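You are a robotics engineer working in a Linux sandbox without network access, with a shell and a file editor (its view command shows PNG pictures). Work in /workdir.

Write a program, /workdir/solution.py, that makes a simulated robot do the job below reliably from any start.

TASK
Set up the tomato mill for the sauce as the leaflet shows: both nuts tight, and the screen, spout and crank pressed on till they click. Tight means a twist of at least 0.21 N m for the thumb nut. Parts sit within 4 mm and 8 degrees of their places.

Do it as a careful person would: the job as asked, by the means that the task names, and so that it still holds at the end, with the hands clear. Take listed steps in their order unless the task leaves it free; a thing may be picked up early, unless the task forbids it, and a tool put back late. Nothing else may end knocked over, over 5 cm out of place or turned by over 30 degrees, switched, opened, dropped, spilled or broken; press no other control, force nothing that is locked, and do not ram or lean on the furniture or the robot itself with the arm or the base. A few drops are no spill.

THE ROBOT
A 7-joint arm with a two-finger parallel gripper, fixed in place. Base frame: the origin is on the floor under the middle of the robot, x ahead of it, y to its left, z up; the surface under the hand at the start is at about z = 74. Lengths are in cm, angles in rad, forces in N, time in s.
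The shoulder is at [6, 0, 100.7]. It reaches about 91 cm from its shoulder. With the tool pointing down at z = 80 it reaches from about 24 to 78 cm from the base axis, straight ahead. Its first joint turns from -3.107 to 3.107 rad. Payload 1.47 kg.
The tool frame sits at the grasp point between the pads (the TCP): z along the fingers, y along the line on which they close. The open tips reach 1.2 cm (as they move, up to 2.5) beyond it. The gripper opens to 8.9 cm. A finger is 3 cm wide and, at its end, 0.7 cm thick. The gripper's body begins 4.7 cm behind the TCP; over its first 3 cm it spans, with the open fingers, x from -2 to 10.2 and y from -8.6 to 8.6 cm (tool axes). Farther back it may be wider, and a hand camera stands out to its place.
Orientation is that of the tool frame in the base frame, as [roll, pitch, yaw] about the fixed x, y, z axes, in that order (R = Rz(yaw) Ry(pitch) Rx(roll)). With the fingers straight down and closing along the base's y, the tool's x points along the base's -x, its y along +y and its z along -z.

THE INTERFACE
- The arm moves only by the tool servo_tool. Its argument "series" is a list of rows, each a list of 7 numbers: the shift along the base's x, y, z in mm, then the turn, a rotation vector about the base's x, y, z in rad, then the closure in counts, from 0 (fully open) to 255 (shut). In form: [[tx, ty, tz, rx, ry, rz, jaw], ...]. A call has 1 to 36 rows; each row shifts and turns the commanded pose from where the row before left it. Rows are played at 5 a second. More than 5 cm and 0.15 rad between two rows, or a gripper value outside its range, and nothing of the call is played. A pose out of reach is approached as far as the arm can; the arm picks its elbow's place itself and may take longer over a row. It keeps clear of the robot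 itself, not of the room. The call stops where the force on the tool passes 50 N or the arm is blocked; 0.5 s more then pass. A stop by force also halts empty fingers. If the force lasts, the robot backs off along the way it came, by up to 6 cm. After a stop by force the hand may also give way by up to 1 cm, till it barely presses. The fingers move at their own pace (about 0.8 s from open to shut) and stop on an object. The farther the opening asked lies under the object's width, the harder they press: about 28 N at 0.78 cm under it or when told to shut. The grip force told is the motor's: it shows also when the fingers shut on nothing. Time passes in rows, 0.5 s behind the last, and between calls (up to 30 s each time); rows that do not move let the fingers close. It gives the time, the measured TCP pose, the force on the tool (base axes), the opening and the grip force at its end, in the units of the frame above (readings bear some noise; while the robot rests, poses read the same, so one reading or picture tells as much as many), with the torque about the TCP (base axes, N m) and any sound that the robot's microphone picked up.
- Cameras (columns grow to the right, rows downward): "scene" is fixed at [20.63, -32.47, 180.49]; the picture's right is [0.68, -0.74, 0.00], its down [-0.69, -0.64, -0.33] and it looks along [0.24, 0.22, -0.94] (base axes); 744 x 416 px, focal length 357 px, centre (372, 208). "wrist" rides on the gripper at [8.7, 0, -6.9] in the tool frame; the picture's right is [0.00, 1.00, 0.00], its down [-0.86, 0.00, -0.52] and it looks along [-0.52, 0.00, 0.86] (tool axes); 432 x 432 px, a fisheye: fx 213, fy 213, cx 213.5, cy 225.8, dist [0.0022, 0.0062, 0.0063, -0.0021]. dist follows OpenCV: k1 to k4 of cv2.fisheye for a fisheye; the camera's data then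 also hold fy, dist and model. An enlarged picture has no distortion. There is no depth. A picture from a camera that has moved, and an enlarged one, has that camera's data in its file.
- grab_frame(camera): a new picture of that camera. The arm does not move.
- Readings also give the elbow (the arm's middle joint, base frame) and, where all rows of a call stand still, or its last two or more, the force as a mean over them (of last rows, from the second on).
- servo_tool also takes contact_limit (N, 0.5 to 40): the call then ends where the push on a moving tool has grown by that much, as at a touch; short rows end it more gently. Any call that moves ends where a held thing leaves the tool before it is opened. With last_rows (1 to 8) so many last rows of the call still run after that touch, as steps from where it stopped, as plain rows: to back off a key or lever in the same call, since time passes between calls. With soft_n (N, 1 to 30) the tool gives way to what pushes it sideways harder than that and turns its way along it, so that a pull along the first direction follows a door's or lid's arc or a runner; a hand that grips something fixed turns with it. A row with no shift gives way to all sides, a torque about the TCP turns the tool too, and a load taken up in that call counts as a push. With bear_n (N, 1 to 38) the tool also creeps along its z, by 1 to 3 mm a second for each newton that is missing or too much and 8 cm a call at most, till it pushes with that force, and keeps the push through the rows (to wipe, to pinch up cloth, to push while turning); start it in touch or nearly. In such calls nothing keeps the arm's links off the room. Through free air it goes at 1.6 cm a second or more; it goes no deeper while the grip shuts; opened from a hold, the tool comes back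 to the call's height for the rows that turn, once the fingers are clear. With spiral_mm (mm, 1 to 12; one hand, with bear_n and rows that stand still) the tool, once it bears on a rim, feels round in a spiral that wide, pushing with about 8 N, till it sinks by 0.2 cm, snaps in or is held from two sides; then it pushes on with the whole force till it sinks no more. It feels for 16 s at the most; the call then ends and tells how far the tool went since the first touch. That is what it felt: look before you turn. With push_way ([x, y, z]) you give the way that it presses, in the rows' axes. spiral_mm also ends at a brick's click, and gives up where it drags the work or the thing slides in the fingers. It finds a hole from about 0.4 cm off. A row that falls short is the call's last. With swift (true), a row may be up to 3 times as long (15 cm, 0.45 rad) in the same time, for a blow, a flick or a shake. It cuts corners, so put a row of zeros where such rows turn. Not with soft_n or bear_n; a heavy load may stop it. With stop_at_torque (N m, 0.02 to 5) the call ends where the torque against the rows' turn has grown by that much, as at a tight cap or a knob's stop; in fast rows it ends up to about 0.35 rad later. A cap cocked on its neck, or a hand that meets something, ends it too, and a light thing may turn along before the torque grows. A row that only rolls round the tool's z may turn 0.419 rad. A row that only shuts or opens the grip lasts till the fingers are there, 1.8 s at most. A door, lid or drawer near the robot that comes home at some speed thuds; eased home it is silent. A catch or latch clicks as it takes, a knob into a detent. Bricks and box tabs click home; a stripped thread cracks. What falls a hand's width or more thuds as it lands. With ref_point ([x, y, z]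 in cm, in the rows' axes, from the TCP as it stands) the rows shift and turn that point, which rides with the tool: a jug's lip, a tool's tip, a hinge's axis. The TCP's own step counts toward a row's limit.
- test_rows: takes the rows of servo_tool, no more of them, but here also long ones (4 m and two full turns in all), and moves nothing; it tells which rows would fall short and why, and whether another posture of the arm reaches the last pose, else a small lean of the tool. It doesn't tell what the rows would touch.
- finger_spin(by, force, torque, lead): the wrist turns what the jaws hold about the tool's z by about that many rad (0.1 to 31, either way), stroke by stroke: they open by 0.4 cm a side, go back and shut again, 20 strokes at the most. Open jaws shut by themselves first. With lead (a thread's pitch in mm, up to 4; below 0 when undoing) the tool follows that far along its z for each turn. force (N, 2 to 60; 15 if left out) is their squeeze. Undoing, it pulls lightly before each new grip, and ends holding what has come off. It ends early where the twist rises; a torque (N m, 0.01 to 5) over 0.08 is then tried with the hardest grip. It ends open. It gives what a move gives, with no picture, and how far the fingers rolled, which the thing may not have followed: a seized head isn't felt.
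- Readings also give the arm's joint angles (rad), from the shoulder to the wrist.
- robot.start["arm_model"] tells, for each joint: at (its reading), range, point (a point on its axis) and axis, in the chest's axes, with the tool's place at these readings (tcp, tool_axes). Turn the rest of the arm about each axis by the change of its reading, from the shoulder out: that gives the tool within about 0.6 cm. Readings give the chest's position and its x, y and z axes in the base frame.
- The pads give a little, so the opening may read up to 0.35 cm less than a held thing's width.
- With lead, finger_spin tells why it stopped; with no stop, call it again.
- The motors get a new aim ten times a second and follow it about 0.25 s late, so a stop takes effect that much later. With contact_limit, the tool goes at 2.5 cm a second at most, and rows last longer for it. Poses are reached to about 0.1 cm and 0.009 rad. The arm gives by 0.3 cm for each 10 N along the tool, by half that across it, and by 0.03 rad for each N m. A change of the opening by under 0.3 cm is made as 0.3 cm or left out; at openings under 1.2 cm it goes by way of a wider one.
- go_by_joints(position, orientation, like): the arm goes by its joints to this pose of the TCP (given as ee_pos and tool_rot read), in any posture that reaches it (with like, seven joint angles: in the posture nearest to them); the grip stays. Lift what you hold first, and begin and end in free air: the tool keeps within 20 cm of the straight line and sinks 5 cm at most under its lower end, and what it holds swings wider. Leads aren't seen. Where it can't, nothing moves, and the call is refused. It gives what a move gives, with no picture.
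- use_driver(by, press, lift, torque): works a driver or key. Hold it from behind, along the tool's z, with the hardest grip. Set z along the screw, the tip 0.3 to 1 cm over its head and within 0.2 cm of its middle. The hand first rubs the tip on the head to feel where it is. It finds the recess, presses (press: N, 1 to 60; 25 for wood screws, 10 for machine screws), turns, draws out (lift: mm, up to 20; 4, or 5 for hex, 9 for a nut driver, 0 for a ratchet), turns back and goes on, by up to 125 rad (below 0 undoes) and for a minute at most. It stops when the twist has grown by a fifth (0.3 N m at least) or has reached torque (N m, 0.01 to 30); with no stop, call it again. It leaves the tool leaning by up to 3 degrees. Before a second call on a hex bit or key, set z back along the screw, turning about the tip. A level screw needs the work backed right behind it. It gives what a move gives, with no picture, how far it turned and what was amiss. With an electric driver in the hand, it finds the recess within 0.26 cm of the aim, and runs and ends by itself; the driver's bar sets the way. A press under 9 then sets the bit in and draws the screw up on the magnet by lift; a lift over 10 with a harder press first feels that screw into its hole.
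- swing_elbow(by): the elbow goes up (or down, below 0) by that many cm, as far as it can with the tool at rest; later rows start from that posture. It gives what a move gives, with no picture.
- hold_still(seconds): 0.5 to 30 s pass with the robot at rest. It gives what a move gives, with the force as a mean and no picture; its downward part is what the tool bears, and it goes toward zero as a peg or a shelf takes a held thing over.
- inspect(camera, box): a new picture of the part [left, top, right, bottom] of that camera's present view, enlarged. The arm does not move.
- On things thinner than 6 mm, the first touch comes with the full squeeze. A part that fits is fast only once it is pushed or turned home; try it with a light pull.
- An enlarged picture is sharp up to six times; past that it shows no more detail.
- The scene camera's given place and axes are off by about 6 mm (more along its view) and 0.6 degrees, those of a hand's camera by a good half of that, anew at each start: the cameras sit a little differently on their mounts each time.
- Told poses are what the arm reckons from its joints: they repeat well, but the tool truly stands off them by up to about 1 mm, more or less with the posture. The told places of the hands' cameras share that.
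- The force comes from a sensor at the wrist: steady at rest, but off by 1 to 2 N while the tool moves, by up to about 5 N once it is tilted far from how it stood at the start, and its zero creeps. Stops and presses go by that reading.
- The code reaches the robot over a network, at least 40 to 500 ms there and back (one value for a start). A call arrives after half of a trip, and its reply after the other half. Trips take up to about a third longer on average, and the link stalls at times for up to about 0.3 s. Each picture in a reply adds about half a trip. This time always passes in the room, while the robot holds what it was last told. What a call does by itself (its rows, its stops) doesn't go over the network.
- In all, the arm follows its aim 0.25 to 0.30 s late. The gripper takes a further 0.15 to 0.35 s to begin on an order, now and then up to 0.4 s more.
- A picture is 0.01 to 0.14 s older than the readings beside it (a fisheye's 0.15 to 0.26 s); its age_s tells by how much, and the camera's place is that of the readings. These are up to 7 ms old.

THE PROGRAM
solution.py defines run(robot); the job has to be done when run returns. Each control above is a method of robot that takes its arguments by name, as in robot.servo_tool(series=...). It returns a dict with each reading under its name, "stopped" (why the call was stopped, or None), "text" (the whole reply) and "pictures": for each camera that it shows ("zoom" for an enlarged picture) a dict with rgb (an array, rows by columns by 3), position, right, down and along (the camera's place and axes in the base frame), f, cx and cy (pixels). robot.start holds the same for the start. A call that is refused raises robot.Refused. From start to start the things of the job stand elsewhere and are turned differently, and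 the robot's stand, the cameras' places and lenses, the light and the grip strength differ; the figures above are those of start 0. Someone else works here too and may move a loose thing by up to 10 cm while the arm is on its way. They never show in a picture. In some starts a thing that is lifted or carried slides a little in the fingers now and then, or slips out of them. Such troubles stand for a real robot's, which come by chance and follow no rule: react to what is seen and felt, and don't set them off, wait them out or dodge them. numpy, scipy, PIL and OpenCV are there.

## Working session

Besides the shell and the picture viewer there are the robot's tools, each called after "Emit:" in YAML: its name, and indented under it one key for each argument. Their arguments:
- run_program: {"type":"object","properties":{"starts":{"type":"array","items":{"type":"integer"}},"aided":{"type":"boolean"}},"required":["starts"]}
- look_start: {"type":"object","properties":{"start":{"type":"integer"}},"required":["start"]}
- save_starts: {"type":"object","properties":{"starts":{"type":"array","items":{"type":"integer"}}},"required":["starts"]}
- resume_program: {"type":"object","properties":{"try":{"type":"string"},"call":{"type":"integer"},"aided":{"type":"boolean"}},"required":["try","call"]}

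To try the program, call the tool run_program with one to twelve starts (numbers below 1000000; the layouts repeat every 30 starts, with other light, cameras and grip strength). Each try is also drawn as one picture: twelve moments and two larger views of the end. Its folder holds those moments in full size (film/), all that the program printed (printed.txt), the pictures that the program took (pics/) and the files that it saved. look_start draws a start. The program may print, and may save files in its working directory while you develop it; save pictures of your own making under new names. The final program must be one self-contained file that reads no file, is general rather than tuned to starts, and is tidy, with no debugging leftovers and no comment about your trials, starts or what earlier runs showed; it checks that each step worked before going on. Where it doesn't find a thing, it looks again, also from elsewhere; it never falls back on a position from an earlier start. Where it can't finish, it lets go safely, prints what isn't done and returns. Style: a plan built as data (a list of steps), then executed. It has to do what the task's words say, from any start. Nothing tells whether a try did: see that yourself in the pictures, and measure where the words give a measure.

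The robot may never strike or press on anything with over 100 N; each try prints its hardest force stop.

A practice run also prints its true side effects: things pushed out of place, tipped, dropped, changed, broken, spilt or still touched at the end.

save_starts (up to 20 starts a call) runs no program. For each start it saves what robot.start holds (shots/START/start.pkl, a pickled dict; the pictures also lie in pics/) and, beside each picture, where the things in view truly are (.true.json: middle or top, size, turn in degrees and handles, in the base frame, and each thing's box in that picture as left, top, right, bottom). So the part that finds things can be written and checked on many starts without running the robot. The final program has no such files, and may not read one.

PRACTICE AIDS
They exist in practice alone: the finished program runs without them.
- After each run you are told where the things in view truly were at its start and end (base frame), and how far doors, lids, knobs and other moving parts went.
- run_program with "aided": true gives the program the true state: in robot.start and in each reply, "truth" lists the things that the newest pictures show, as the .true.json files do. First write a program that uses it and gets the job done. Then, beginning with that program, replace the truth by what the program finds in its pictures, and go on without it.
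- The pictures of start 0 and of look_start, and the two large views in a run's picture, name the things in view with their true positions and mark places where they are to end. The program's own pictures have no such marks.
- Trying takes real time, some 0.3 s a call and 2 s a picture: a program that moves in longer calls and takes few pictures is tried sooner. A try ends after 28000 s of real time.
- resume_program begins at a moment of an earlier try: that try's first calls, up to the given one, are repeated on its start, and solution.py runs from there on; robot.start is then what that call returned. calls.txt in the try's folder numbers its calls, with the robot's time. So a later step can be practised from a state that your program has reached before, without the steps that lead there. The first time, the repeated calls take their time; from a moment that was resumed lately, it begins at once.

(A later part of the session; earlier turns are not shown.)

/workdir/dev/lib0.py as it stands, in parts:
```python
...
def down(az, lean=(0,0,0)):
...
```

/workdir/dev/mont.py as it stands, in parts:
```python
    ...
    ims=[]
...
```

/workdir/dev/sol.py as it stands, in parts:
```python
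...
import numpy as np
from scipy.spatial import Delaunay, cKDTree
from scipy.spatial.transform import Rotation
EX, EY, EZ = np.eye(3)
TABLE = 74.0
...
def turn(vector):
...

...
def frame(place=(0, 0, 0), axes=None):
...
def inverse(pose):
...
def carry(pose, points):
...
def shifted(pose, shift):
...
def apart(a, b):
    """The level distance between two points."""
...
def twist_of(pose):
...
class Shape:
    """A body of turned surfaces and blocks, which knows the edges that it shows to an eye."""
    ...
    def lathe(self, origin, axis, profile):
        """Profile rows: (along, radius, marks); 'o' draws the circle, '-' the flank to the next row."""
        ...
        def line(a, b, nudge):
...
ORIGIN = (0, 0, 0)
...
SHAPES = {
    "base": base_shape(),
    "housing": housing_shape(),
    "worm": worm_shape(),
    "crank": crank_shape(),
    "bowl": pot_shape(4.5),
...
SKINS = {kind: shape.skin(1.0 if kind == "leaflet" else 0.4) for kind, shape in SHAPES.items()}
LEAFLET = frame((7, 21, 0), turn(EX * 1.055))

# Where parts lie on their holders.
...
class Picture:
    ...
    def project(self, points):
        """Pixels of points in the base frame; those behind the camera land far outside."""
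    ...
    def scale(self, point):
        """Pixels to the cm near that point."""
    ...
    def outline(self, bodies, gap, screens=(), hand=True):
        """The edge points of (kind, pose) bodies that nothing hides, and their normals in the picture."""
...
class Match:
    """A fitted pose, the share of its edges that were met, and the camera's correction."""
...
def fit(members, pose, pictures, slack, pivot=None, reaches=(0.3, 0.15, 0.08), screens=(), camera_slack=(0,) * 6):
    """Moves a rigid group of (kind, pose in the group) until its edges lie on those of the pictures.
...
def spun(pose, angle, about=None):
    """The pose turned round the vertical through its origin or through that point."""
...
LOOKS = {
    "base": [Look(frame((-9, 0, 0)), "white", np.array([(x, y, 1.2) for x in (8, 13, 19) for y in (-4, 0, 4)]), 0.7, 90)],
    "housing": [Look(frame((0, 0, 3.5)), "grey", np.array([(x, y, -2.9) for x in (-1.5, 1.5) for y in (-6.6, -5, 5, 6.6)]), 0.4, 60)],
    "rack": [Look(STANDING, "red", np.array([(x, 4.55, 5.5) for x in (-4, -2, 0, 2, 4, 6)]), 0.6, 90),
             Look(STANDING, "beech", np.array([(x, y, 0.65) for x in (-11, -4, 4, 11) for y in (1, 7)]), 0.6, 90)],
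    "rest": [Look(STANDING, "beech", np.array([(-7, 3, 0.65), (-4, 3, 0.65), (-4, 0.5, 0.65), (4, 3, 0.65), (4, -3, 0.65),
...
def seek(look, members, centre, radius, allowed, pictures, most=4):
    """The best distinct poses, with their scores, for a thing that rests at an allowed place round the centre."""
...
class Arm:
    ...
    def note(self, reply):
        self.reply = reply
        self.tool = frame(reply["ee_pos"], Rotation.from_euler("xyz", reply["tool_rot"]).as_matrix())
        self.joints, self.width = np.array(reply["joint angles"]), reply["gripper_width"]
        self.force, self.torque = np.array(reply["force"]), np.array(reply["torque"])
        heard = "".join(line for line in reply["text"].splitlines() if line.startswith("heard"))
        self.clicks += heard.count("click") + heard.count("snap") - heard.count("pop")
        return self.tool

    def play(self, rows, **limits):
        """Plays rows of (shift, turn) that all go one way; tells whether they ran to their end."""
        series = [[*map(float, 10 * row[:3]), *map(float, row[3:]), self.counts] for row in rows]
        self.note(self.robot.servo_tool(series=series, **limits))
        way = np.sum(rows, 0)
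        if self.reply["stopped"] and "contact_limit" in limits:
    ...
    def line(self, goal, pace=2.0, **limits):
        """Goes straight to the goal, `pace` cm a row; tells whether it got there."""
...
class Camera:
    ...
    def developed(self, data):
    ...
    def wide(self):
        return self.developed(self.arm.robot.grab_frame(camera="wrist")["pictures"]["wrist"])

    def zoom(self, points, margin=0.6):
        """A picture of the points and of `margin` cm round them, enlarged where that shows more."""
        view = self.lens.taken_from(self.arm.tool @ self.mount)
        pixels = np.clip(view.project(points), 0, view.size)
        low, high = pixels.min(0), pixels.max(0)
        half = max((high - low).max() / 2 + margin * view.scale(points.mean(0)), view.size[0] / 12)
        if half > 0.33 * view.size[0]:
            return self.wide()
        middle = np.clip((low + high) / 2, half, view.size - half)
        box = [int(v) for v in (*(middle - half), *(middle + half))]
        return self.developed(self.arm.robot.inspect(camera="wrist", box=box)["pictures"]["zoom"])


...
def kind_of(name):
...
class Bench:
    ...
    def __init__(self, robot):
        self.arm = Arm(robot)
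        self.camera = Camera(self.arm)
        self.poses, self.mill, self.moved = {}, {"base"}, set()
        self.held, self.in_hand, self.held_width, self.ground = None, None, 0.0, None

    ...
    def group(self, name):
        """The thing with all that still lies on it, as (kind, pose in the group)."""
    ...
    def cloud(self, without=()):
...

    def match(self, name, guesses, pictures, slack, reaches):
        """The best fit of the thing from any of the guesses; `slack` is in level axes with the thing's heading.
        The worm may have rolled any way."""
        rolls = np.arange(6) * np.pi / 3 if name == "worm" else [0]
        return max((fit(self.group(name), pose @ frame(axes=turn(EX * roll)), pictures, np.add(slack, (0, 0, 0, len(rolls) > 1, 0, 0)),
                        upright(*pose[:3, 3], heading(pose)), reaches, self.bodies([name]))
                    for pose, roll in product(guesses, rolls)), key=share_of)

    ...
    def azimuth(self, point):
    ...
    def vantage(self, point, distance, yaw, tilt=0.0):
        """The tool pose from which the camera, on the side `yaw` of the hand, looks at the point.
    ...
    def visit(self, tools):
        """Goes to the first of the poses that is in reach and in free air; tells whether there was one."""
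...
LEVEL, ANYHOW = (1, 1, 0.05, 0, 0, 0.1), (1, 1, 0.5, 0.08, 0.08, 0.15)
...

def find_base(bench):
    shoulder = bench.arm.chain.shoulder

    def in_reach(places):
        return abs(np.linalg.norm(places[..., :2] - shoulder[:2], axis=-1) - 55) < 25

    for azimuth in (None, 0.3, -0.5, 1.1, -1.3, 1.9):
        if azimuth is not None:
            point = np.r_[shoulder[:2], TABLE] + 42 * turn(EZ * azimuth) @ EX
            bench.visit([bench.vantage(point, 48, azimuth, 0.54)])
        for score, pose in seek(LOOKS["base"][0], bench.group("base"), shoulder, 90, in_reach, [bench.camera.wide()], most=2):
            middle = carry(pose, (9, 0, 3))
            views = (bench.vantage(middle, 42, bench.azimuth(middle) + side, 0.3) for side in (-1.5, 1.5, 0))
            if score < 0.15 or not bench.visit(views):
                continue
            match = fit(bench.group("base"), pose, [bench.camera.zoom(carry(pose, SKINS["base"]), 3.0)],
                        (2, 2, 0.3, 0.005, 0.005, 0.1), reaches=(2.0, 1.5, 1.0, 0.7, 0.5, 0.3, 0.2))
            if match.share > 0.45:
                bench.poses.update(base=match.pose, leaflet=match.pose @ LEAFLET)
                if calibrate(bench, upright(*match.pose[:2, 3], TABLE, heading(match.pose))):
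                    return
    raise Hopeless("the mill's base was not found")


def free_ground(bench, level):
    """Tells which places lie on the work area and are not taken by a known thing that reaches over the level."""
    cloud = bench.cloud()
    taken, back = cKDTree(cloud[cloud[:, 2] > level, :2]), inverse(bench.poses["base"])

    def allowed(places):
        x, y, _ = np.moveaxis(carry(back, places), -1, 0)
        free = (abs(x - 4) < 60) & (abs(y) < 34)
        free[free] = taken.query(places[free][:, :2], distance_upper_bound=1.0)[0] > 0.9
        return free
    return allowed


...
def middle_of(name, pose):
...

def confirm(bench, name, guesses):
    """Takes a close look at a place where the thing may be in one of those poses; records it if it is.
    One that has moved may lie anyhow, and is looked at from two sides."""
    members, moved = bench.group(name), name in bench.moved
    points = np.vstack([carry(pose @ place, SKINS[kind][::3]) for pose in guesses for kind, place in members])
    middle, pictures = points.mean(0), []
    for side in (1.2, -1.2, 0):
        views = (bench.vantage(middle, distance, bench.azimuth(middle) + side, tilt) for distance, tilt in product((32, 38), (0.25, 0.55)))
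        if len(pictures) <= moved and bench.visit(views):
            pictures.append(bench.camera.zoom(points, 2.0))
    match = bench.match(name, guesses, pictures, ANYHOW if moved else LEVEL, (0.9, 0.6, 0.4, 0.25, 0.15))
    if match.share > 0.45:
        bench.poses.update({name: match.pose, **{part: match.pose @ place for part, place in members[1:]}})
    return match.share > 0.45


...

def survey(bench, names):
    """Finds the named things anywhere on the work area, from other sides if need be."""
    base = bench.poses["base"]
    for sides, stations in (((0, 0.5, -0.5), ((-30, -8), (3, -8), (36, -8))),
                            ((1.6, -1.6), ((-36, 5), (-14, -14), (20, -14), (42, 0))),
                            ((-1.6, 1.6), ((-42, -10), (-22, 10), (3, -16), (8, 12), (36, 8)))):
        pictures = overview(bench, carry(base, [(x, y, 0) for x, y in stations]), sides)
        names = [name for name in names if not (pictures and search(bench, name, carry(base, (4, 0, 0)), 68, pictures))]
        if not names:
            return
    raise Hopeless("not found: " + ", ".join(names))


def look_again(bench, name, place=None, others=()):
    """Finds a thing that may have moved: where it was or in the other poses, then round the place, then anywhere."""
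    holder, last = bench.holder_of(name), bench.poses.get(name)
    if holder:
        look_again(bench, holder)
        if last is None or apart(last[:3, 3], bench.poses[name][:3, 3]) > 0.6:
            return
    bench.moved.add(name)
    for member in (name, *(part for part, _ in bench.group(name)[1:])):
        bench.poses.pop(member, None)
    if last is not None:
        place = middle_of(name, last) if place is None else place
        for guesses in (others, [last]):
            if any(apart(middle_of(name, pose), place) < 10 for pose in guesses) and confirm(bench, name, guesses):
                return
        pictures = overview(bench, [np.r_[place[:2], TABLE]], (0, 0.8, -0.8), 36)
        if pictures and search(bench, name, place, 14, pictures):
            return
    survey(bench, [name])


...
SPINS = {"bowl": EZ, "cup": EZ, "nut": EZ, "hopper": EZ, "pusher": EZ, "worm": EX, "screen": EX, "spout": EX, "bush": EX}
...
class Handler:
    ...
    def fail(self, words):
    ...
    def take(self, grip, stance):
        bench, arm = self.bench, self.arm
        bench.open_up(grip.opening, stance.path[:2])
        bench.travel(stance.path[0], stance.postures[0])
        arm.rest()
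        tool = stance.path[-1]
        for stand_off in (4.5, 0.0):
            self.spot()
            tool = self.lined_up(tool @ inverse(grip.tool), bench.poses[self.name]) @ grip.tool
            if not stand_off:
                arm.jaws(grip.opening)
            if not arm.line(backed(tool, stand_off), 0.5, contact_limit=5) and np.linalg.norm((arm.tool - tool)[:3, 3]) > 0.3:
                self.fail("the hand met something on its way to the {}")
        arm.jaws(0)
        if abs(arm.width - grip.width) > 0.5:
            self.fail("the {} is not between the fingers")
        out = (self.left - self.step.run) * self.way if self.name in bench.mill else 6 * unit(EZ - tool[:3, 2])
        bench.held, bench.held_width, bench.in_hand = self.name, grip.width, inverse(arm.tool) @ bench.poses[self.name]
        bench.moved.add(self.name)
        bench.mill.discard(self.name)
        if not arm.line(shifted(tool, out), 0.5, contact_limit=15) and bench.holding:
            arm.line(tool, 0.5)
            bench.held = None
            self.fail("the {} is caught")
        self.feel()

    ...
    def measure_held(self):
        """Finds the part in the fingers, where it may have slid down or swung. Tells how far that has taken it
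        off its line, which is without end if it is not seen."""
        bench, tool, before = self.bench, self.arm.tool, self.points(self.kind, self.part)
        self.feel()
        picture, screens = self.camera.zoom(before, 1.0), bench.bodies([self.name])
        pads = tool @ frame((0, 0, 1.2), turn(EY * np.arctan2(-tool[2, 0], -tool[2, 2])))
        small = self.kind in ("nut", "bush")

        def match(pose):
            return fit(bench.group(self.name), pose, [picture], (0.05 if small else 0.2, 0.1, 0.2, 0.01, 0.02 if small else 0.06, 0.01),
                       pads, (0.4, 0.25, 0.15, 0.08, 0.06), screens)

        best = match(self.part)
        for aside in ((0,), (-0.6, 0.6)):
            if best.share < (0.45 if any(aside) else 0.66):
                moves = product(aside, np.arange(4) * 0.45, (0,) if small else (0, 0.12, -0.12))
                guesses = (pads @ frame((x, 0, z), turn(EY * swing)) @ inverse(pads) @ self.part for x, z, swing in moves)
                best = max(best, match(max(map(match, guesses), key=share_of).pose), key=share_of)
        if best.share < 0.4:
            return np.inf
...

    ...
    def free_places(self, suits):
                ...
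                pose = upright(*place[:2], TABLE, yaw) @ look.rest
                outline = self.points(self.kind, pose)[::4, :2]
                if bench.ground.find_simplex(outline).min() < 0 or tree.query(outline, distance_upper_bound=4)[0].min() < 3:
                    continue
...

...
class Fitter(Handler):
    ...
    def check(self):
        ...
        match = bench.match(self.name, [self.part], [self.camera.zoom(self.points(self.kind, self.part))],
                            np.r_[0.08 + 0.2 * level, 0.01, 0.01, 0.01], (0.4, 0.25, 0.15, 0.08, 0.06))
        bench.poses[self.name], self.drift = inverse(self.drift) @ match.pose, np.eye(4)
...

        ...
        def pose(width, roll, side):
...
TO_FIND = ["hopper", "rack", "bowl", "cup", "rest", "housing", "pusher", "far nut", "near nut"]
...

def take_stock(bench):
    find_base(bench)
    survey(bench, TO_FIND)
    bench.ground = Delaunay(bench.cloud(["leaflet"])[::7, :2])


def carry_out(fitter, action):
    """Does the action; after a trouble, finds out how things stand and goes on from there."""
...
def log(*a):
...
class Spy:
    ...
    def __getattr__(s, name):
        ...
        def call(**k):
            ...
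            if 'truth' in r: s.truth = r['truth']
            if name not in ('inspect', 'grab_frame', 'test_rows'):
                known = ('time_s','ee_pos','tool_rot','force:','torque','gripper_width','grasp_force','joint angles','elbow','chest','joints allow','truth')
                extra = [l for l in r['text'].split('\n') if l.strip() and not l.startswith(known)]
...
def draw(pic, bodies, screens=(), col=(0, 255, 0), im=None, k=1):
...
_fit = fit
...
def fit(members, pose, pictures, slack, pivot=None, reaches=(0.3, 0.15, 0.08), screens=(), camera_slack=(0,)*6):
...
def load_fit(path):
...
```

View /tmp/m0.png

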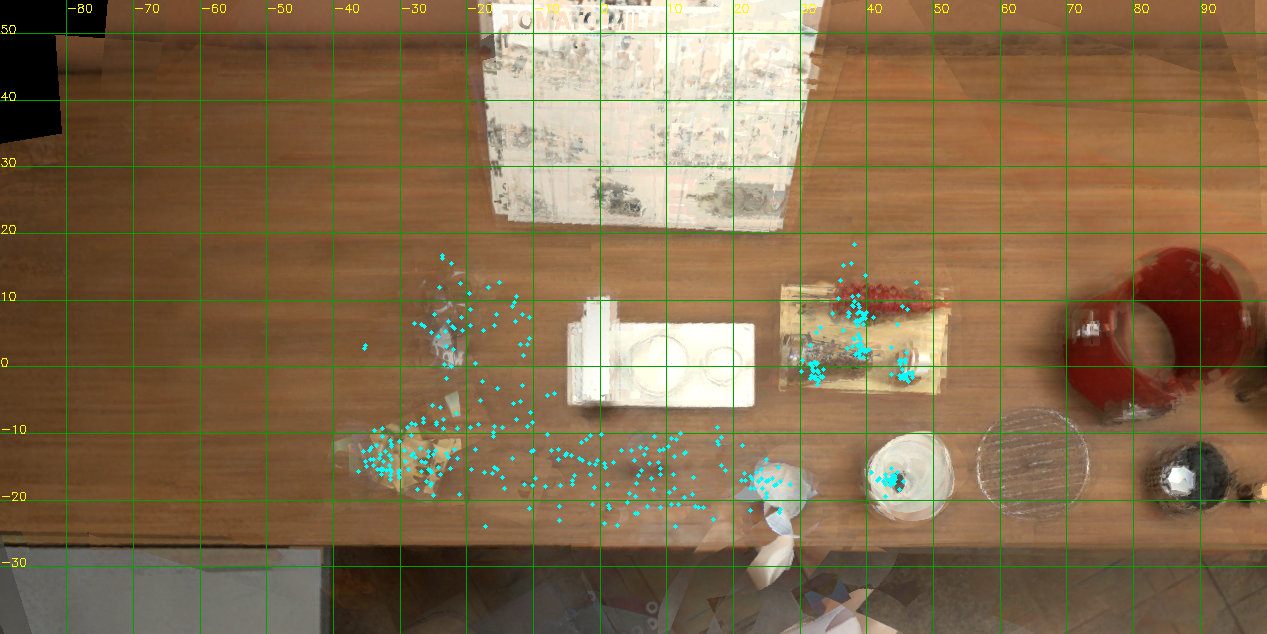

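```bash
cd /workdir; dev/lg runs/036_start21/log.txt | sed -n '/step screen/,/did not go home/p' | grep -v TRUTH | sed -E 's/ T \[[^]]*\]//' | cut -c1-170 | sed -n '12,100p'; grep -n "heard" runs/036_start21/log.txt | sed -E 's/ r[0-9]+ .*heard/ heard/'
```

```text
 #366 go_by t891 [64.76 -4.36 87.5] F [-0.4 1.2 -1.2] w 6.55 [-0.08 0.48 0.01 1.66 -0.01 1. 1.23] 
 #367 hold_ t892 [64.75 -4.36 87.49] F [-0.4 1.3 -1.1] w 6.55 
 fit71 screen share 0.75 [64.29 -2.83 86.62] yaw -74.7 moved [0. -0.08 -0.05] [-0.01 -0.17 0.07] n1 first 0.75
 fit72 bowl+cup+nut+housing+nut+worm share 0.70 [0.11 -0.06 -0.1] yaw 0.1 moved [-0.01 -0. -0.02] [-0. -0.08 0.06] 0.2s
 #370 servo t895 [-0.08 -0.01 -0.07] [64.61 -4.28 87.43] F [-0.5 0.7 -1.3] w 6.55 
 #371 servo t900 [-2.72 9.73 -0.] CL6 [61.89 5.38 87.46] F [-0.4 0.4 -1.] w 6.55 
 #372 hold_ t902 [61.89 5.33 87.43] F [-0.2 0.4 -1.] w 6.55 
 fit73 screen share 0.70 [61.43 6.86 86.56] yaw -74.7 moved [-0. 0. -0.] [-0. -0.02 0.03] n1 first 0.70
 fit74 bowl+cup+nut+housing+nut+worm share 0.86 [0.21 -0.18 -0.16] yaw 0.2 moved [-0.01 0.04 0.01] [0.01 -0.06 0.16] 0.2s
 #375 servo t904 [-0. 0.04 0.01] [61.87 5.35 87.39] F [-0.3 0.1 -0.8] w 6.55 
 #376 servo t907 [-0.73 2.58 -0.] CL5 [61.3 7.63 87.42] F [1. -3. -0.7] w 6.55 
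 fit75 screen share 0.72 [60.84 9.15 86.54] yaw -74.4 moved [0. -0. 0.] [-0. 0.16 0.02] n1 first 0.72
 #378 servo t909 [-0.05 0.19 -0.] [61.27 7.71 87.46] F [2.3 -4.7 -1.7] w 6.55 
 #379 servo t910 [-0.05 0.19 -0.] [61.26 7.71 87.46] F [1.5 -7.2 0.2] w 6.55 
 #380 servo t911 [-0.05 0.19 -0.] [61.26 7.71 87.46] F [4.2 -9. -1.2] w 6.55 
 #381 servo t912 [-0.05 0.19 -0.] [61.26 7.72 87.46] F [5.4 -11.6 -2.1] w 6.55 
 #382 servo t913 [-0.05 0.19 -0.] [61.26 7.72 87.46] F [7.1 -13.3 -2.7] w 6.55 
 #383 servo t914 [-0.05 0.19 -0.] [61.25 7.73 87.46] F [5.2 -16. -1.7] w 6.55 
 #384 servo t915 [-0.05 0.19 -0.] [61.25 7.74 87.46] F [5.7 -18.1 -0.6] w 6.55 
 #385 servo t916 [0.46 -1.64 0.] [61.26 7.73 87.46] F [-0.6 1.6 -1.] w 6.55 
 #386 servo t918 [61.32 7.62 87.46] F [-0.4 0.4 0.] w 7.51 
 #387 servo t919 [0. 0.02 4.] [61.32 7.66 91.41] F [-0.3 1.1 0.2] w 7.51 
 #388 servo t920 [0. 0.02 4.] [61.33 7.67 95.39] F [-0.4 0.8 -0.3] w 7.51 
 #389 servo t922 [61.34 7.68 95.4] F [-0.4 0.7 0.4] w 8.88 
 fit76 bowl+cup+nut+housing+nut+worm share 0.76 [0.13 -0.05 -0.13] yaw 0.2 moved [-0.03 0.06 -0.03] [0.04 -0.08 0.15] 0.2s
 fit77 screen share 0.72 [60.82 9.22 86.53] yaw -74.4 moved [-0.01 -0.02 -0.] [0. 0.16 -0.13] n1 first 0.72
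CHECK screen 0.725 [-0.01 -0.02 -0.]
 #392 servo t925 [61.34 7.69 95.4] F [-0.4 0.7 0.2] w 0.00 
 #393 go_by t927 [64.8 -4.7 93.29] F [-0.3 0.9 0.] w 0.00 [-0.06 0.43 -0.02 1.57 0.01 1.14 1.21] 
 #394 servo t931 [-0.01 -0. -6.] CL5 [64.74 -4.89 87.3] F [-0.4 1. -0.1] w 0.00 
 #395 servo t934 [-0.45 1.61 0.] CL8 [64.59 -4.19 87.29] F [0.3 -0.2 0.3] w 0.00 stopped in row 9: TOUCH
 #396 servo t934 [-0.05 0.19 0.] [64.57 -4.2 87.3] F [0.4 -2.2 0.3] w 0.00 
 #397 servo t936 [-0.05 0.19 0.] [64.56 -4.2 87.3] F [2.6 -4.3 0.4] w 0.00 
 #398 servo t936 [-0.05 0.19 0.] [64.56 -4.2 87.31] F [5.3 -6.3 0.3] w 0.00 
 #399 servo t938 [-0.05 0.19 0.] [64.55 -4.2 87.31] F [5.6 -8.7 0.2] w 0.00 
 #400 servo t938 [-0.05 0.19 0.] [64.54 -4.2 87.31] F [8. -10.4 0.2] w 0.00 
 #401 servo t940 [-0.05 0.19 0.] [64.54 -4.2 87.31] F [8.5 -13. 0.5] w 0.00 
 #402 servo t940 [-0.05 0.19 0.] [64.52 -4.21 87.3] F [10.9 -14.8 0.1] w 0.00 
 #403 servo t942 [-0.05 0.19 0.] [64.52 -4.21 87.3] F [12.3 -16. 0.2] w 0.00 
 #404 servo t942 [-0.05 0.19 0.] [64.52 -4.21 87.3] F [12.1 -18.2 0.2] w 0.00 
 #405 servo t944 [-0.05 0.19 0.] [64.51 -4.21 87.3] F [14.7 -20.4 0.1] w 0.00 
 #406 servo t945 [-0.05 0.19 0.] [64.5 -4.21 87.31] F [14.5 -22.8 0.1] w 0.00 
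 #407 servo t946 [-0.05 0.19 0.] [64.5 -4.21 87.31] F [17.1 -24.7 0.1] w 0.00 
 #408 servo t947 [-0.05 0.19 0.] [64.49 -4.21 87.31] F [19.4 -27. -0.2] w 0.00 
 #409 servo t948 [-0.05 0.19 0.] [64.49 -4.21 87.32] F [19.2 -29.1 -0.3] w 0.00 
 #410 servo t949 [-0.05 0.19 0.] [64.48 -4.22 87.32] F [21.6 -31.2 -1.1] w 0.00 
 #411 servo t950 [-0.05 0.19 0.] [64.48 -4.22 87.32] F [21.4 -33.7 -1.4] w 0.00 
 #412 servo t951 [-0.05 0.19 0.] [64.47 -4.22 87.33] F [23.8 -35.5 -2.3] w 0.00 
 #413 servo t952 [-0.05 0.19 0.] [64.47 -4.22 87.33] F [26.1 -37.4 -2.9] w 0.00 
 #414 servo t954 [0.97 -3.46 -0.] [64.62 -4.19 87.3] F [-0.8 -0.2 0.1] w 0.00 
 #415 servo t955 [0.21 -0.77 -0.] [64.87 -4.99 87.3] F [-0.4 1. 0.3] w 0.00 
 #416 servo t957 [0.01 0. 4.] [64.84 -4.96 91.37] F [-0.7 1.1 0.] w 0.00 
 #417 servo t958 [0.01 0. 4.] [64.85 -4.97 95.29] F [-0.4 0.7 -0.5] w 0.00 
 #418 servo t960 [64.85 -4.96 95.31] F [-0.5 0.7 0.5] w 8.88 
 fit78 bowl+cup+nut+housing+nut+worm share 0.75 [0.14 -0.16 -0.13] yaw 0.2 moved [-0.05 0.04 -0.02] [0. -0.1 0.19] 0.2s
 fit79 screen share 0.68 [60.79 9.24 86.53] yaw -74.4 moved [-0.05 -0.02 -0.02] [-0. 0.06 -0.15] n1 first 0.68
CHECK screen 0.679 [-0.05 -0.02 -0.02]
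 #421 servo t963 [64.85 -4.97 95.31] F [-0.6 0.6 0.] w 8.88 
 #422 go_by t965 [61.27 7.46 92.24] F [-0.6 0.6 0.2] w 8.88 [0.12 0.33 0.02 1.75 -0.01 1.07 1.44] 
 #423 hold_ t966 [61.27 7.49 92.25] F [-0.5 0.6 0.2] w 8.88 
 fit80 screen share 0.72 [60.83 9.22 86.54] yaw -74.4 moved [-0.02 -0. -0.] [-0. 0.23 0.22] n1 first 0.72
 #425 servo t968 [0.01 -0. -0.01] CL5 [61.31 7.65 92.27] F [-0.5 0.5 0.1] w 8.88 
 fit81 screen share 0.72 [60.81 9.23 86.56] yaw -74.4 moved [-0.01 -0.01 0.01] [0. 0.04 -0.02] n1 first 0.72
 #427 servo t970 [61.27 7.7 92.26] F [-0.7 0.7 -0.2] w 8.40 
 #428 servo t972 [-0.02 0.03 -4.49] CL5 [61.22 7.66 87.71] F [-0.7 0.8 -0.1] w 8.40 
 #429 servo t975 [61.27 7.68 87.76] F [0.7 1.1 -0.3] w 6.55 
 #430 servo t980 [3.35 -12.02 -0.] CL15 [64.57 -4.42 87.66] F [-0.6 0.9 0.5] w 6.55 heard: pop
 #431 go_by t986 [53.93 -14.72 89.01] F [-0.7 0.7 -1.] w 6.55 [-0.23 0.16 -0.01 2.09 -0.23 0.86 -1.66] 
 #432 hold_ t987 [53.97 -14.74 88.98] F [-0.6 0.7 -1.4] w 6.55 
 fit82 screen share 0.77 [53.99 -16.52 88.13] yaw 89.9 moved [0.03 0. -0.04] [0.03 -0.54 -0.14] n1 first 0.77
 #434 servo t991 [-0.01 -1.93 -7.5] CL4 [53.99 -16.67 81.51] F [-0.6 1.1 -0.5] w 6.55 
 #435 servo t996 [0. 0. -3.4] CL3 [54.03 -16.68 78.38] F [-1.4 0.5 0.1] w 6.55 stopped in row 18: TOUCH
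PARKED screen [54.01 -18.45 77.64] yaw 90.0
 #436 servo t997 [54.03 -16.68 78.38] F [-0.8 0.3 0.] w 7.51 
 #437 servo t999 [-0.01 0.67 3.94] [53.99 -15.97 82.36] F [-0.4 0.7 -0.2] w 7.51 
 #438 servo t1000 [-0.01 0.67 3.94] [53.9 -15.28 86.27] F [-0.8 0.4 -0.2] w 7.51 
TROUBLE the screen did not go home
476:  #430 servo t980 heard: pop
524:  #474 servo t1063 heard: snap | stopped in row 14: the force on the tool changed by as much as was asked; the commanded pose now lies on the row's line, as far along as the tool got
554:  #499 servo t1103 heard: snap
665:  #593 servo t1247 heard: snap
```

```bash
cd /workdir; for r in 17 20 21; do grep -B1 "CHECK crank" runs/036_start$r/log.txt | grep fit | cut -c1-30; done; for r in 17 20 21; do for n in $(grep -B1 "CHECK crank" runs/036_start$r/log.txt | grep fit | head -2 | sed -E 's/ fit([0-9]+).*/\1/'); do printf "runs/036_start$r/fits/%03d.jpg " $n; done; done > /tmp/fl; python3 dev/mont.py 3 1 $(cat /tmp/fl)
```

```text
 fit103 crank share 0.42 [26.7
 fit105 crank share 0.51 [26.8
 fit131 crank share 0.62 [26.8
 fit93 crank share 0.39 [31.76
 fit95 crank share 0.57 [31.96
 fit121 crank share 0.67 [31.9
 fit111 crank share 0.28 [57.8
 fit114 crank share 0.41 [57.8
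 fit140 crank share 0.65 [57.9
```

View /tmp/m0.png

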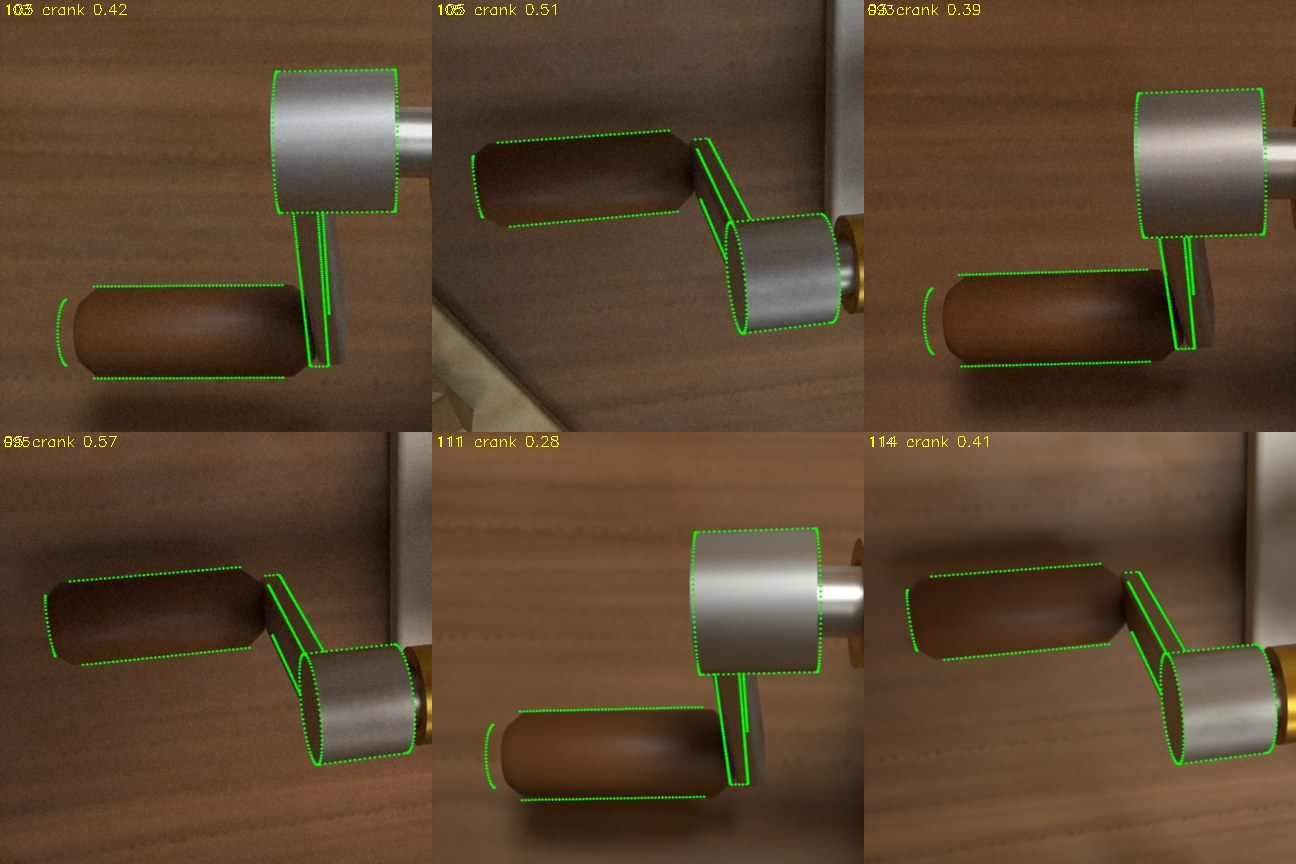

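```bash
cd /workdir; cat dev/heldstat.py; python3 dev/heldstat.py runs/03[236]_start* | cut -c1-200 | tail -40; grep -l "left the tool" runs/03[0-6]*/log.txt | while read f; do echo $f; grep -B3 -A0 "left the tool" $f | dev/lg | cut -c1-150 | tail -3; done
```

```text
import sys,re,numpy as np,collections
S=collections.defaultdict(list)
for d in sys.argv[1:]:
    L=open(d+'/log.txt').read().split('\n')
    for i,l in enumerate(L):
        if l.startswith('TRUTH') and L[i-1].startswith(' fit'):
            f=L[i-1]; k=f.split()[1]; sh=float(f.split()[3]); v=re.findall(r'\[([^]]*)\]',f); mv=np.array(v[1].split(),float); ro=np.array(v[2].split(),float)
            e=np.array(re.findall(r'\[([^]]*)\]',l)[0].split(),float); S[k].append((sh,mv,ro,e))
            if abs(mv).max()>.2 or abs(e).max()>.17 or abs(ro).max()>2: print(d[-11:],f.split()[0],k,sh,'mv',mv,'rot',ro,'err',e)
for k,v in S.items():
    sh=np.array([x[0] for x in v]); print(k,len(v),'share',np.percentile(sh,[0,10,50,100]).round(2),'mv rms',np.sqrt((np.array([x[1] for x in v])**2).mean(0)).round(2),'mean',np.array([x[1] for x in v]).mean(0).round(2),'err',np.sqrt((np.array([x[3] for x in v])**2).mean(0)).round(2))
032_start18 fit15 bowl 0.85 mv [-0.03 -0.02  0.32] rot [-0.47 -0.06 -0.02] err [-0.02 -0.03  0.06]
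032_start18 fit95 crank 0.31 mv [ 0.07 -0.05  0.03] rot [ 0.04 -0.19  0.07] err [-0.09 -0.01  0.41]
/032_start3 fit72 screen 0.71 mv [ 0.08  0.   -0.02] rot [ 0.01 -4.5  -0.24] err [-0.1 -0.1 -0.1]
/032_start3 fit95 crank 0.81 mv [ 0.07 -0.02  0.23] rot [-0.42  3.04 -0.12] err [ 0.04 -0.06 -0.04]
/032_start4 fit23 bowl 0.85 mv [0.08 0.07 0.35] rot [-0.53 -0.24  0.05] err [ 0.04 -0.04  0.03]
/032_start4 fit67 worm 0.46 mv [-0.13  0.03 -0.06] rot [ 0.05  4.83 -0.28] err [ 0.16 -0.07  0.09]
/032_start4 fit69 worm 0.71 mv [-0.23  0.01  0.07] rot [-0.01  1.16  0.01] err [ 0.05 -0.05  0.03]
/032_start4 fit100 crank 0.74 mv [-0.01  0.03  0.05] rot [-0.21  2.19  0.19] err [ 0.01 -0.03 -0.05]
/033_start7 fit15 bowl 0.84 mv [-0.04 -0.02 -0.03] rot [-0.08  0.19 -0.02] err [ 0.21 -0.18 -0.03]
/033_start7 fit22 cup 0.74 mv [-0.01  0.05 -0.07] rot [0.17 0.16 0.  ] err [ 0.1  -0.22  0.02]
/033_start7 fit24 cup 0.78 mv [ 0.   -0.   -0.01] rot [0.07 0.01 0.  ] err [ 0.15 -0.18  0.01]
/033_start7 fit29 housing 0.85 mv [-0.03  0.05  0.01] rot [ 0.03  0.35 -0.38] err [ 0.21 -0.09 -0.04]
/033_start7 fit31 housing 0.84 mv [ 0.  0. -0.] rot [-0.02 -0.02 -0.05] err [ 0.21 -0.19 -0.1 ]
/033_start7 fit36 nut 0.82 mv [-0.03  0.01 -0.02] rot [-0.03  0.67 -0.  ] err [ 0.22 -0.05  0.  ]
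/033_start7 fit38 nut 0.8 mv [-0.01 -0.    0.01] rot [0.01 0.05 0.  ] err [ 0.21 -0.12 -0.05]
/033_start7 fit40 nut 0.79 mv [-0.01  0.01  0.01] rot [ 0.01  0.13 -0.  ] err [ 0.21 -0.16 -0.01]
/033_start9 fit78 screen 0.81 mv [0.   0.06 0.01] rot [ 0.02 -3.62 -0.1 ] err [-0.03  0.06 -0.1 ]
036_start17 fit73 screen 0.73 mv [ 0.01 -0.    0.01] rot [ 0.   -2.64 -0.13] err [-0.05  0.08 -0.11]
036_start21 fit60 worm 0.74 mv [-0.25  0.02 -0.04] rot [-0.02  1.49 -0.15] err [-0.07  0.04 -0.06]
036_start21 fit107 crank 0.84 mv [0.1  0.15 0.4 ] rot [-0.3   1.36  0.45] err [-0.05  0.   -0.03]
036_start21 fit117 hopper 0.86 mv [-0.05  0.02  0.28] rot [-0.32 -0.17 -0.04] err [-0.02  0.01 -0.03]
036_start21 fit124 pusher 0.55 mv [-0.02  0.05 -0.56] rot [-0.16  0.61 -0.  ] err [-0.06 -0.11 -0.06]
bowl 34 share [0.76 0.78 0.84 0.87] mv rms [0.06 0.05 0.08] mean [-0.01  0.03  0.01] err [0.06 0.06 0.03]
cup 34 share [0.62 0.67 0.72 0.79] mv rms [0.02 0.02 0.02] mean [ 0.    0.01 -0.01] err [0.07 0.07 0.04]
housing 34 share [0.64 0.7  0.78 0.87] mv rms [0.02 0.02 0.02] mean [-0. -0. -0.] err [0.06 0.06 0.07]
nut 102 share [0.71 0.77 0.82 0.91] mv rms [0.01 0.03 0.02] mean [-0.    0.    0.01] err [0.06 0.05 0.04]
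worm 48 share [0.46 0.72 0.75 0.8 ] mv rms [0.06 0.02 0.02] mean [-0.02  0.   -0.01] err [0.05 0.05 0.08]
screen 41 share [0.67 0.7  0.75 0.83] mv rms [0.02 0.03 0.03] mean [ 0.01  0.   -0.01] err [0.05 0.06 0.08]
spout 18 share [0.77 0.78 0.8  0.85] mv rms [0.04 0.05 0.04] mean [ 0.01 -0.02 -0.02] err [0.04 0.05 0.03]
bush 30 share [0.75 0.81 0.84 0.87] mv rms [0.02 0.04 0.02] mean [ 0.01  0.02 -0.01] err [0.05 0.04 0.05]
crank 35 share [0.31 0.62 0.74 0.91] mv rms [0.03 0.06 0.09] mean [-0.    0.02 -0.01] err [0.05 0.04 0.08]
hopper 29 share [0.82 0.83 0.87 0.93] mv rms [0.06 0.03 0.06] mean [0.01 0.01 0.02] err [0.03 0.04 0.05]
pusher 49 share [0.54 0.58 0.66 0.72] mv rms [0.02 0.02 0.08] mean [-0.01  0.01  0.01] err [0.05 0.06 0.07]
runs/033_start7/log.txt
 #222 go_by t478 [10.13 66.66 96.05] F [-0.4 -0.1 -0.7] T [0. -0.07 -0.01] w 2.80 [1.47 0.77 0.07 0.94 -0.04 1.43 -0.04] 
 #223 go_by t481 [26.32 55.09 97.51] F [-0.2 -0.3 0.3] T [0. -0.02 0.] w 0.00 [1.19 0.4 0.04 1.49 -0.02 1.25 1.42] heard: thud | stopped: the held thi
TROUBLE the arm was stopped on its way: the held thing left the tool; the commanded pose is now the measured one
runs/036_start17/log.txt
 #121 servo t259 [-0. -0.03 -4.49] CL5 [15.33 67.65 78.76] F [0.3 -0.2 0.6] T [0.04 0.06 0.01] w 7.60 
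 #122 servo t261 [15.31 67.64 78.79] F [-0.7 -0.5 2.1] T [0.08 -0.28 0.01] w 5.60 
 #123 servo t264 [0. -0. 6.] CL15 [15.31 67.57 81.62] F [0.2 -0.1 -2.8] T [0. 0.02 0.] w 4.60 stopped in row 7: the held thing left the tool; the comm
runs/036_start21/log.txt
 #121 servo t265 [-0.01 -0.01 -4.49] CL5 [59.56 37.97 78.6] F [0.4 0.4 -0.1] T [-0.07 0.08 0.] w 7.58 
 #122 servo t268 [59.55 37.96 78.64] F [-0.1 -0.3 0.2] T [0.06 -0.05 0.] w 5.59 
 #123 servo t270 [0. -0. 6.] CL15 [59.56 37.94 81.76] F [-0.5 0.4 -2.] T [-0.06 -0.04 -0.01] w 4.59 stopped in row 7: the held thing left the tool; th
```

```bash
cd /workdir/dev; python3 - <<'E'
def sub(p,*pairs):
    s=open(p).read()
    for a,b in pairs:
        assert s.count(a)==1,(p,a,s.count(a))
        s=s.replace(a,b)
    open(p,'w').write(s)
sub('src/4_arm.py',
('''        self.force, self.torque = np.array(reply["force"]), np.array(reply["torque"])
        heard = "".join(line for line in reply["text"].splitlines() if line.startswith("heard"))
        self.clicks += heard.count("click") + heard.count("snap") - heard.count("pop")
        return self.tool
''','''        self.force, self.torque = np.array(reply["force"]), np.array(reply["torque"])
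        self.listen(reply)
        return self.tool

    def listen(self, reply):
        """Counts the fits that are heard to take or to come apart."""
        heard = "".join(line for line in reply["text"].splitlines() if line.startswith("heard"))
        self.clicks += heard.count("click") + heard.count("snap") - heard.count("pop")
        return reply
'''),
('''self.developed(self.arm.robot.grab_frame(camera="wrist")["pictures"]["wrist"])''','''self.developed(self.arm.listen(self.arm.robot.grab_frame(camera="wrist"))["pictures"]["wrist"])'''),
('''self.developed(self.arm.robot.inspect(camera="wrist", box=box)["pictures"]["zoom"])''','''self.developed(self.arm.listen(self.arm.robot.inspect(camera="wrist", box=box))["pictures"]["zoom"])'''))
sub('src/0_head.py',('import Delaunay, cKDTree','import cKDTree'))
sub('src/2_models.py',('''LEAFLET = frame((7, 21, 0), turn(EX * 1.055))
''','''# The leaflet, and the corners of the free table top, as seen from the mill's base, which is bolted down.
LEAFLET = frame((7, 21, 0), turn(EX * 1.055))
WORK_AREA = np.array([(-62, -27.3), (56, 40)])
'''))
sub('src/5_bench.py',('''self.held, self.in_hand, self.held_width, self.ground = None, None, 0.0, None''','''self.held, self.in_hand, self.held_width = None, None, 0.0'''),
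('''    def match(self''','''    def in_area(self, points, margin=0.0):
        places = carry(inverse(self.poses["base"]), points)[..., :2]
        return ((places > WORK_AREA[0] + margin) & (places < WORK_AREA[1] - margin)).all(-1)

    def match(self'''))
s=open('src/6_survey.py').read()
a=s.index('def confirm('); b=s.index('def survey(')
s=s[:a]+'''def confirm(bench, name, leads):
    """Takes a close look at places where the thing may be, each with a list of poses, till it is seen beyond doubt.
    Records the best match, if that is good enough. A thing that has moved is looked at from two sides."""
    members, moved, best = bench.group(name), name in bench.moved, Match(None, 0.45, None)
    for guesses in leads:
        points = np.vstack([carry(pose @ place, SKINS[kind][::3]) for pose in guesses for kind, place in members])
        middle, pictures = points.mean(0), []
        for side in (1.2, -1.2, 0):
            views = (bench.vantage(middle, distance, bench.azimuth(middle) + side, tilt)
                     for distance, tilt in product((32, 38), (0.25, 0.55)))
            if len(pictures) <= moved and bench.visit(views):
                pictures.append(bench.camera.zoom(points, 2.0))
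        best = max(best, bench.match(name, guesses, pictures, ANYHOW if moved else LEVEL, (0.9, 0.6, 0.4, 0.25, 0.15)), key=share_of)
        if best.share > 0.6:
            break
    if best.pose is not None:
        bench.poses.update({name: best.pose, **{part: best.pose @ place for part, place in members[1:]}})
    return best.pose is not None


def search(bench, name, centre, radius, pictures):
    """Follows up the places where the pictures may show the thing; tells whether it was found.
    One that has moved may have toppled, or have landed on something low."""
    moved, leads = name in bench.moved, []
    allowed = free_ground(bench, TABLE + 1.8 if moved else 0)
    scored = [item for look in LOOKS[kind_of(name)][:None if moved else 1]
              for item in seek(look, bench.group(name), centre, radius, allowed, pictures)]
    poses = [pose for score, pose in sorted(scored, key=lambda item: -item[0]) if score > 0.12]
    while poses:
        near = [apart(middle_of(name, pose), middle_of(name, poses[0])) < 3 for pose in poses]
        guesses = list(compress(poses, near)) + [spun(poses[0], np.pi)] * (name == "housing")
        leads.append([shifted(pose, rise * EZ) for rise in (0, 1.3, 2.6)[:None if moved else 1] for pose in guesses])
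        poses = list(compress(poses, np.logical_not(near)))
    return confirm(bench, name, leads)


'''+s[b:]
open('src/6_survey.py','w').write(s)
sub('src/6_survey.py',
('''    taken, back = cKDTree(cloud[cloud[:, 2] > level, :2]), inverse(bench.poses["base"])
''','''    taken = cKDTree(cloud[cloud[:, 2] > level, :2])
'''),
('''        x, y, _ = np.moveaxis(carry(back, places), -1, 0)
        free = (abs(x - 4) < 60) & (abs(y) < 34)
''','''        free = bench.in_area(places)
'''),
('''        for guesses in (others, [last]):
            if any(apart(middle_of(name, pose), place) < 10 for pose in guesses) and confirm(bench, name, guesses):
                return
''','''        if confirm(bench, name, [poses for poses in (others, [last]) if any(apart(middle_of(name, pose), place) < 10 for pose in poses)]):
            return
'''))
sub('src/8_work.py',
('''                outline = self.points(self.kind, pose)[::4, :2]
                if bench.ground.find_simplex(outline).min() < 0 or tree.query(outline, distance_upper_bound=4)[0].min() < 3:''',
'''                outline = self.points(self.kind, pose)[::4]
                if not bench.in_area(outline, 6).all() or tree.query(outline[:, :2], distance_upper_bound=4)[0].min() < 3:'''),
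('''def take_stock(bench):
    find_base(bench)
    survey(bench, TO_FIND)
    bench.ground = Delaunay(bench.cloud(["leaflet"])[::7, :2])


''',''),
('''        take_stock(bench)
''','''        find_base(bench)
        survey(bench, TO_FIND)
'''),
('''            arm.line(tool, 0.5)
            bench.held = None
            self.fail("the {} is caught")''','''            arm.line(tool, 0.5, contact_limit=4)
            bench.held = None
            self.fail("the {} did not come along")'''),
('''        for aside in ((0,), (-0.6, 0.6)):
            if best.share < (0.45 if any(aside) else 0.66):
                moves = product(aside, np.arange(4) * 0.45, (0,) if small else (0, 0.12, -0.12))
''','''        for good, aside, count in ((0.66, (0,), 4), (0.45, (-0.6, 0, 0.6), 7)):
            if best.share < good:
                moves = product(aside, np.arange(count) * 0.45, (0,) if small else (0, 0.12, -0.12))
'''),
('np.r_[0.08 + 0.2 * level, 0.01, 0.01, 0.01]','np.r_[0.08 + 0.2 * level, 0.02, 0.03, 0.01]'))
sub('src/9_dbg.py',('''            if name not in ('inspect', 'grab_frame', 'test_rows'):
''','''            if name in ('inspect', 'grab_frame'):
                if 'heard' in r['text']: log(f'  #{s.n} {name}', [l for l in r['text'].split('\\n') if 'heard' in l])
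            else:
'''))
E
grep -n "ground\|take_stock" *.py | cut -c1-150; python3 build.py
cat > /tmp/t1.py <<'E'
exec(open('/workdir/dev/sol.py').read())
import glob,re,collections
S=collections.defaultdict(list)
for d in ['036_start17','036_start20','036_start21']:
    L=open(f'/workdir/runs/{d}/log.txt').read().split('\n')
    for i,l in enumerate(L):
        if l.startswith('CHECK'):
            n=int(re.match(r' fit(\d+)',L[i-1]).group(1)); f=load_fit(f'/workdir/runs/{d}/fits/{n:03d}.pkl')
            sl=np.array(f['slack']); sl[3:]=np.array([0.02,0.03,0.01])+(sl[3:]>.5)
            m=_fit(f['members'],f['pose'],f['pictures'],sl,f['pivot'],f['reaches'],f['screens'])
            k=f['members'][0][0]; pv=f['pivot']
            t=twist_of(inverse(pv)@m.pose@inverse(f['out'])@pv)
            ax=SPINS.get(k,EX); tilt=np.degrees(np.arccos(np.clip((m.pose[:3,:3]@ax)@(f['pose'][:3,:3]@ax),-1,1)))
            S[k].append((f['share'],m.share,abs(t[:3]).max(),tilt))
for k,v in S.items(): v=np.array(v); print(k,'old',v[:,0].min().round(2),v[:,0].mean().round(2),'new',v[:,1].min().round(2),v[:,1].mean().round(2),'shift',v[:,2].max().round(2),'tilt',v[:,3].round(1))
E
python3 /tmp/t1.py
```

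```text
dry.py:61:    b=Bench(Fake(k)); b.poses=dict(poses); out=[]; b.ground=Delaunay(b.cloud(['leaflet'])[::7,:2])
sol.py:674:    open_ground, heights = allowed(grid), carry(look.rest, look.spots)[:, 2].round(1)
sol.py:681:        colour = open_ground * np.mean([np.roll(layers[z], -offset, (0, 1)) for z, offset in zip(heights, offsets)], 0)
sol.py:887:        self.held, self.in_hand, self.held_width, self.ground = None, None, 0.0, None
sol.py:1058:def free_ground(bench, level):
sol.py:1101:    allowed = free_ground(bench, TABLE + 1.8 if moved else 0)
sol.py:1462:                if bench.ground.find_simplex(outline).min() < 0 or tree.query(outline, distance_upper_bound=4)[0].min() < 3:
sol.py:1821:def take_stock(bench):
sol.py:1824:    bench.ground = Delaunay(bench.cloud(["leaflet"])[::7, :2])
sol.py:1866:        take_stock(bench)
t3.py:17:        b=seek(kind,group(kind),carry(base,(4,0,0)),66,free_ground(B),pics,most=4)
x1.py:4:        take_stock(b)
x4.py:8:        places = [p for p in patch(arm.chain.shoulder, 62, 2.0) if b.ground.find_simplex(p[:2]) >= 0 and apart(p, arm.chain.shoulder) > 36]
bowl old 0.87 0.9 new 0.87 0.9 shift 0.0 tilt [0.3 0.2 0.2 0.2 0.1 0.1]
cup old 0.79 0.84 new 0.79 0.84 shift 0.0 tilt [0.3 0.2 0.  0.1 0.1 0.1]
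housing old 0.74 0.83 new 0.74 0.83 shift 0.0 tilt [0.  0.1 0.3]
nut old 0.61 0.72 new 0.6 0.71 shift 0.01 tilt [0.2 0.2 0.2 0.1 0.2 0.  0.2 0.3 0.1 0.1 0.2 0.1]
worm old 0.74 0.77 new 0.74 0.77 shift 0.06 tilt [1.7 0.3 1.7 0.3 1.7 0.5]
screen old 0.68 0.74 new 0.68 0.74 shift 0.01 tilt [0.4 0.2 0.2 0.1 0.3 0.2 0.2 0.2]
spout old 0.71 0.79 new 0.71 0.78 shift 0.01 tilt [0.3 0.3 0.2 0.2 0.1 0.4]
bush old 0.71 0.74 new 0.71 0.74 shift 0.01 tilt [0.4 0.3 0.4]
crank old 0.28 0.5 new 0.46 0.57 shift 0.03 tilt [4.4 1.3 0.2 4.2 0.8 0.1 4.9 1.3 0.4]
hopper old 0.83 0.84 new 0.82 0.83 shift 0.0 tilt [0.2 0.1 0.2]
pusher old 0.45 0.48 new 0.45 0.48 shift 0.0 tilt [0.1 0.1 0.2]
```

```bash
cd /workdir/dev; sed -i "s/; b.ground=Delaunay.*//" dry.py; cat > /tmp/t2.py <<'E'
exec(open('/workdir/dev/sol.py').read())
import glob,re,collections
SHAPES['nut']=Shape().lathe(ORIGIN, EZ, [(0, 0.33, "o"), (0, 1.2, "o"), (0.5, 1.2, ""), (0.5, 1.3, "-"), (1.6, 1.3, ""),
                                      (2.0, 1.2, "o"), (2.0, 0.325, "o"), (0, 0.33, "")])
ims=[]
for d in ['036_start17','036_start20']:
    L=open(f'/workdir/runs/{d}/log.txt').read().split('\n')
    for i,l in enumerate(L):
        m=re.match(r' fit(\d+) nut ',l)
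        if m:
            n=int(m.group(1)); f=load_fit(f'/workdir/runs/{d}/fits/{n:03d}.pkl')
            m=_fit(f['members'],f['pose'],f['pictures'],f['slack'],f['pivot'],f['reaches'],f['screens'])
            print(n,round(f['share'],2),round(m.share,2),m.pose[:3,3]-f['out'][:3,3], end=' | ')
            if d=='036_start17':
                p=f['pictures'][0]; c=p.project(carry(m.pose,(0,0,1))); s=p.scale(m.pose[:3,3]); k=110/(2.2*s)
                im=draw(p,[('nut',m.pose)],f['screens'],im=cv2.resize((np.clip(p.rgb[:,:,::-1]/160,0,1)**.6*255).astype(np.uint8),None,fx=k,fy=k),k=k)
                ims.append(cv2.getRectSubPix(im,(220,220),tuple((c*k).astype(float))))
    print()
cv2.imwrite('/tmp/m0.png',np.vstack([np.hstack(ims[i:i+6]) for i in (0,6)]))
E
python3 /tmp/t2.py
```

```text
10 0.93 0.8 [0.   0.01 0.  ] | 11 0.89 0.82 [0.   0.01 0.01] | 36 0.87 0.68 [-0.   -0.01 -0.  ] | 37 0.9 0.7 [-0.  0.  0.] | 38 0.86 0.67 [-0. -0. -0.] | 40 0.82 0.6 [ 0. -0. -0.] | 42 0.73 0.35 [ 0.01 -0.02  0.07] | 44 0.73 0.55 [0.   0.   0.01] | 46 0.7 0.59 [0.   0.   0.01] | 47 0.85 0.67 [0.01 0.   0.01] | 48 0.87 0.69 [-0.01  0.   -0.  ] | 49 0.82 0.65 [-0. -0.  0.] | 51 0.8 0.62 [-0.01 -0.    0.  ] | 53 0.77 0.62 [-0. -0.  0.] | 55 0.62 0.45 [-0.01 -0.    0.01] | 57 0.78 0.72 [0.   0.   0.01] | 
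10 0.86 0.76 [0.01 0.01 0.01] | 11 0.97 0.93 [-0.  0.  0.] | 33 0.88 0.7 [0.01 0.   0.  ] | 34 0.87 0.68 [-0.01 -0.    0.  ] | 35 0.83 0.66 [ 0. -0. -0.] | 37 0.77 0.61 [-0. -0. -0.] | 39 0.78 0.63 [-0.01 -0.01 -0.01] | 41 0.72 0.53 [0.   0.01 0.02] | 43 0.73 0.6 [0.   0.01 0.01] | 44 0.84 0.71 [-0.  0.  0.] | 45 0.79 0.67 [-0.  0.  0.] | 46 0.86 0.66 [-0.01 -0.01  0.  ] | 48 0.82 0.65 [-0.   -0.01  0.  ] | 50 0.81 0.65 [ 0.  0. -0.] | 52 0.73 0.59 [ 0.  0. -0.] | 54 0.79 0.8 [-0.   -0.01 -0.01] | 
```

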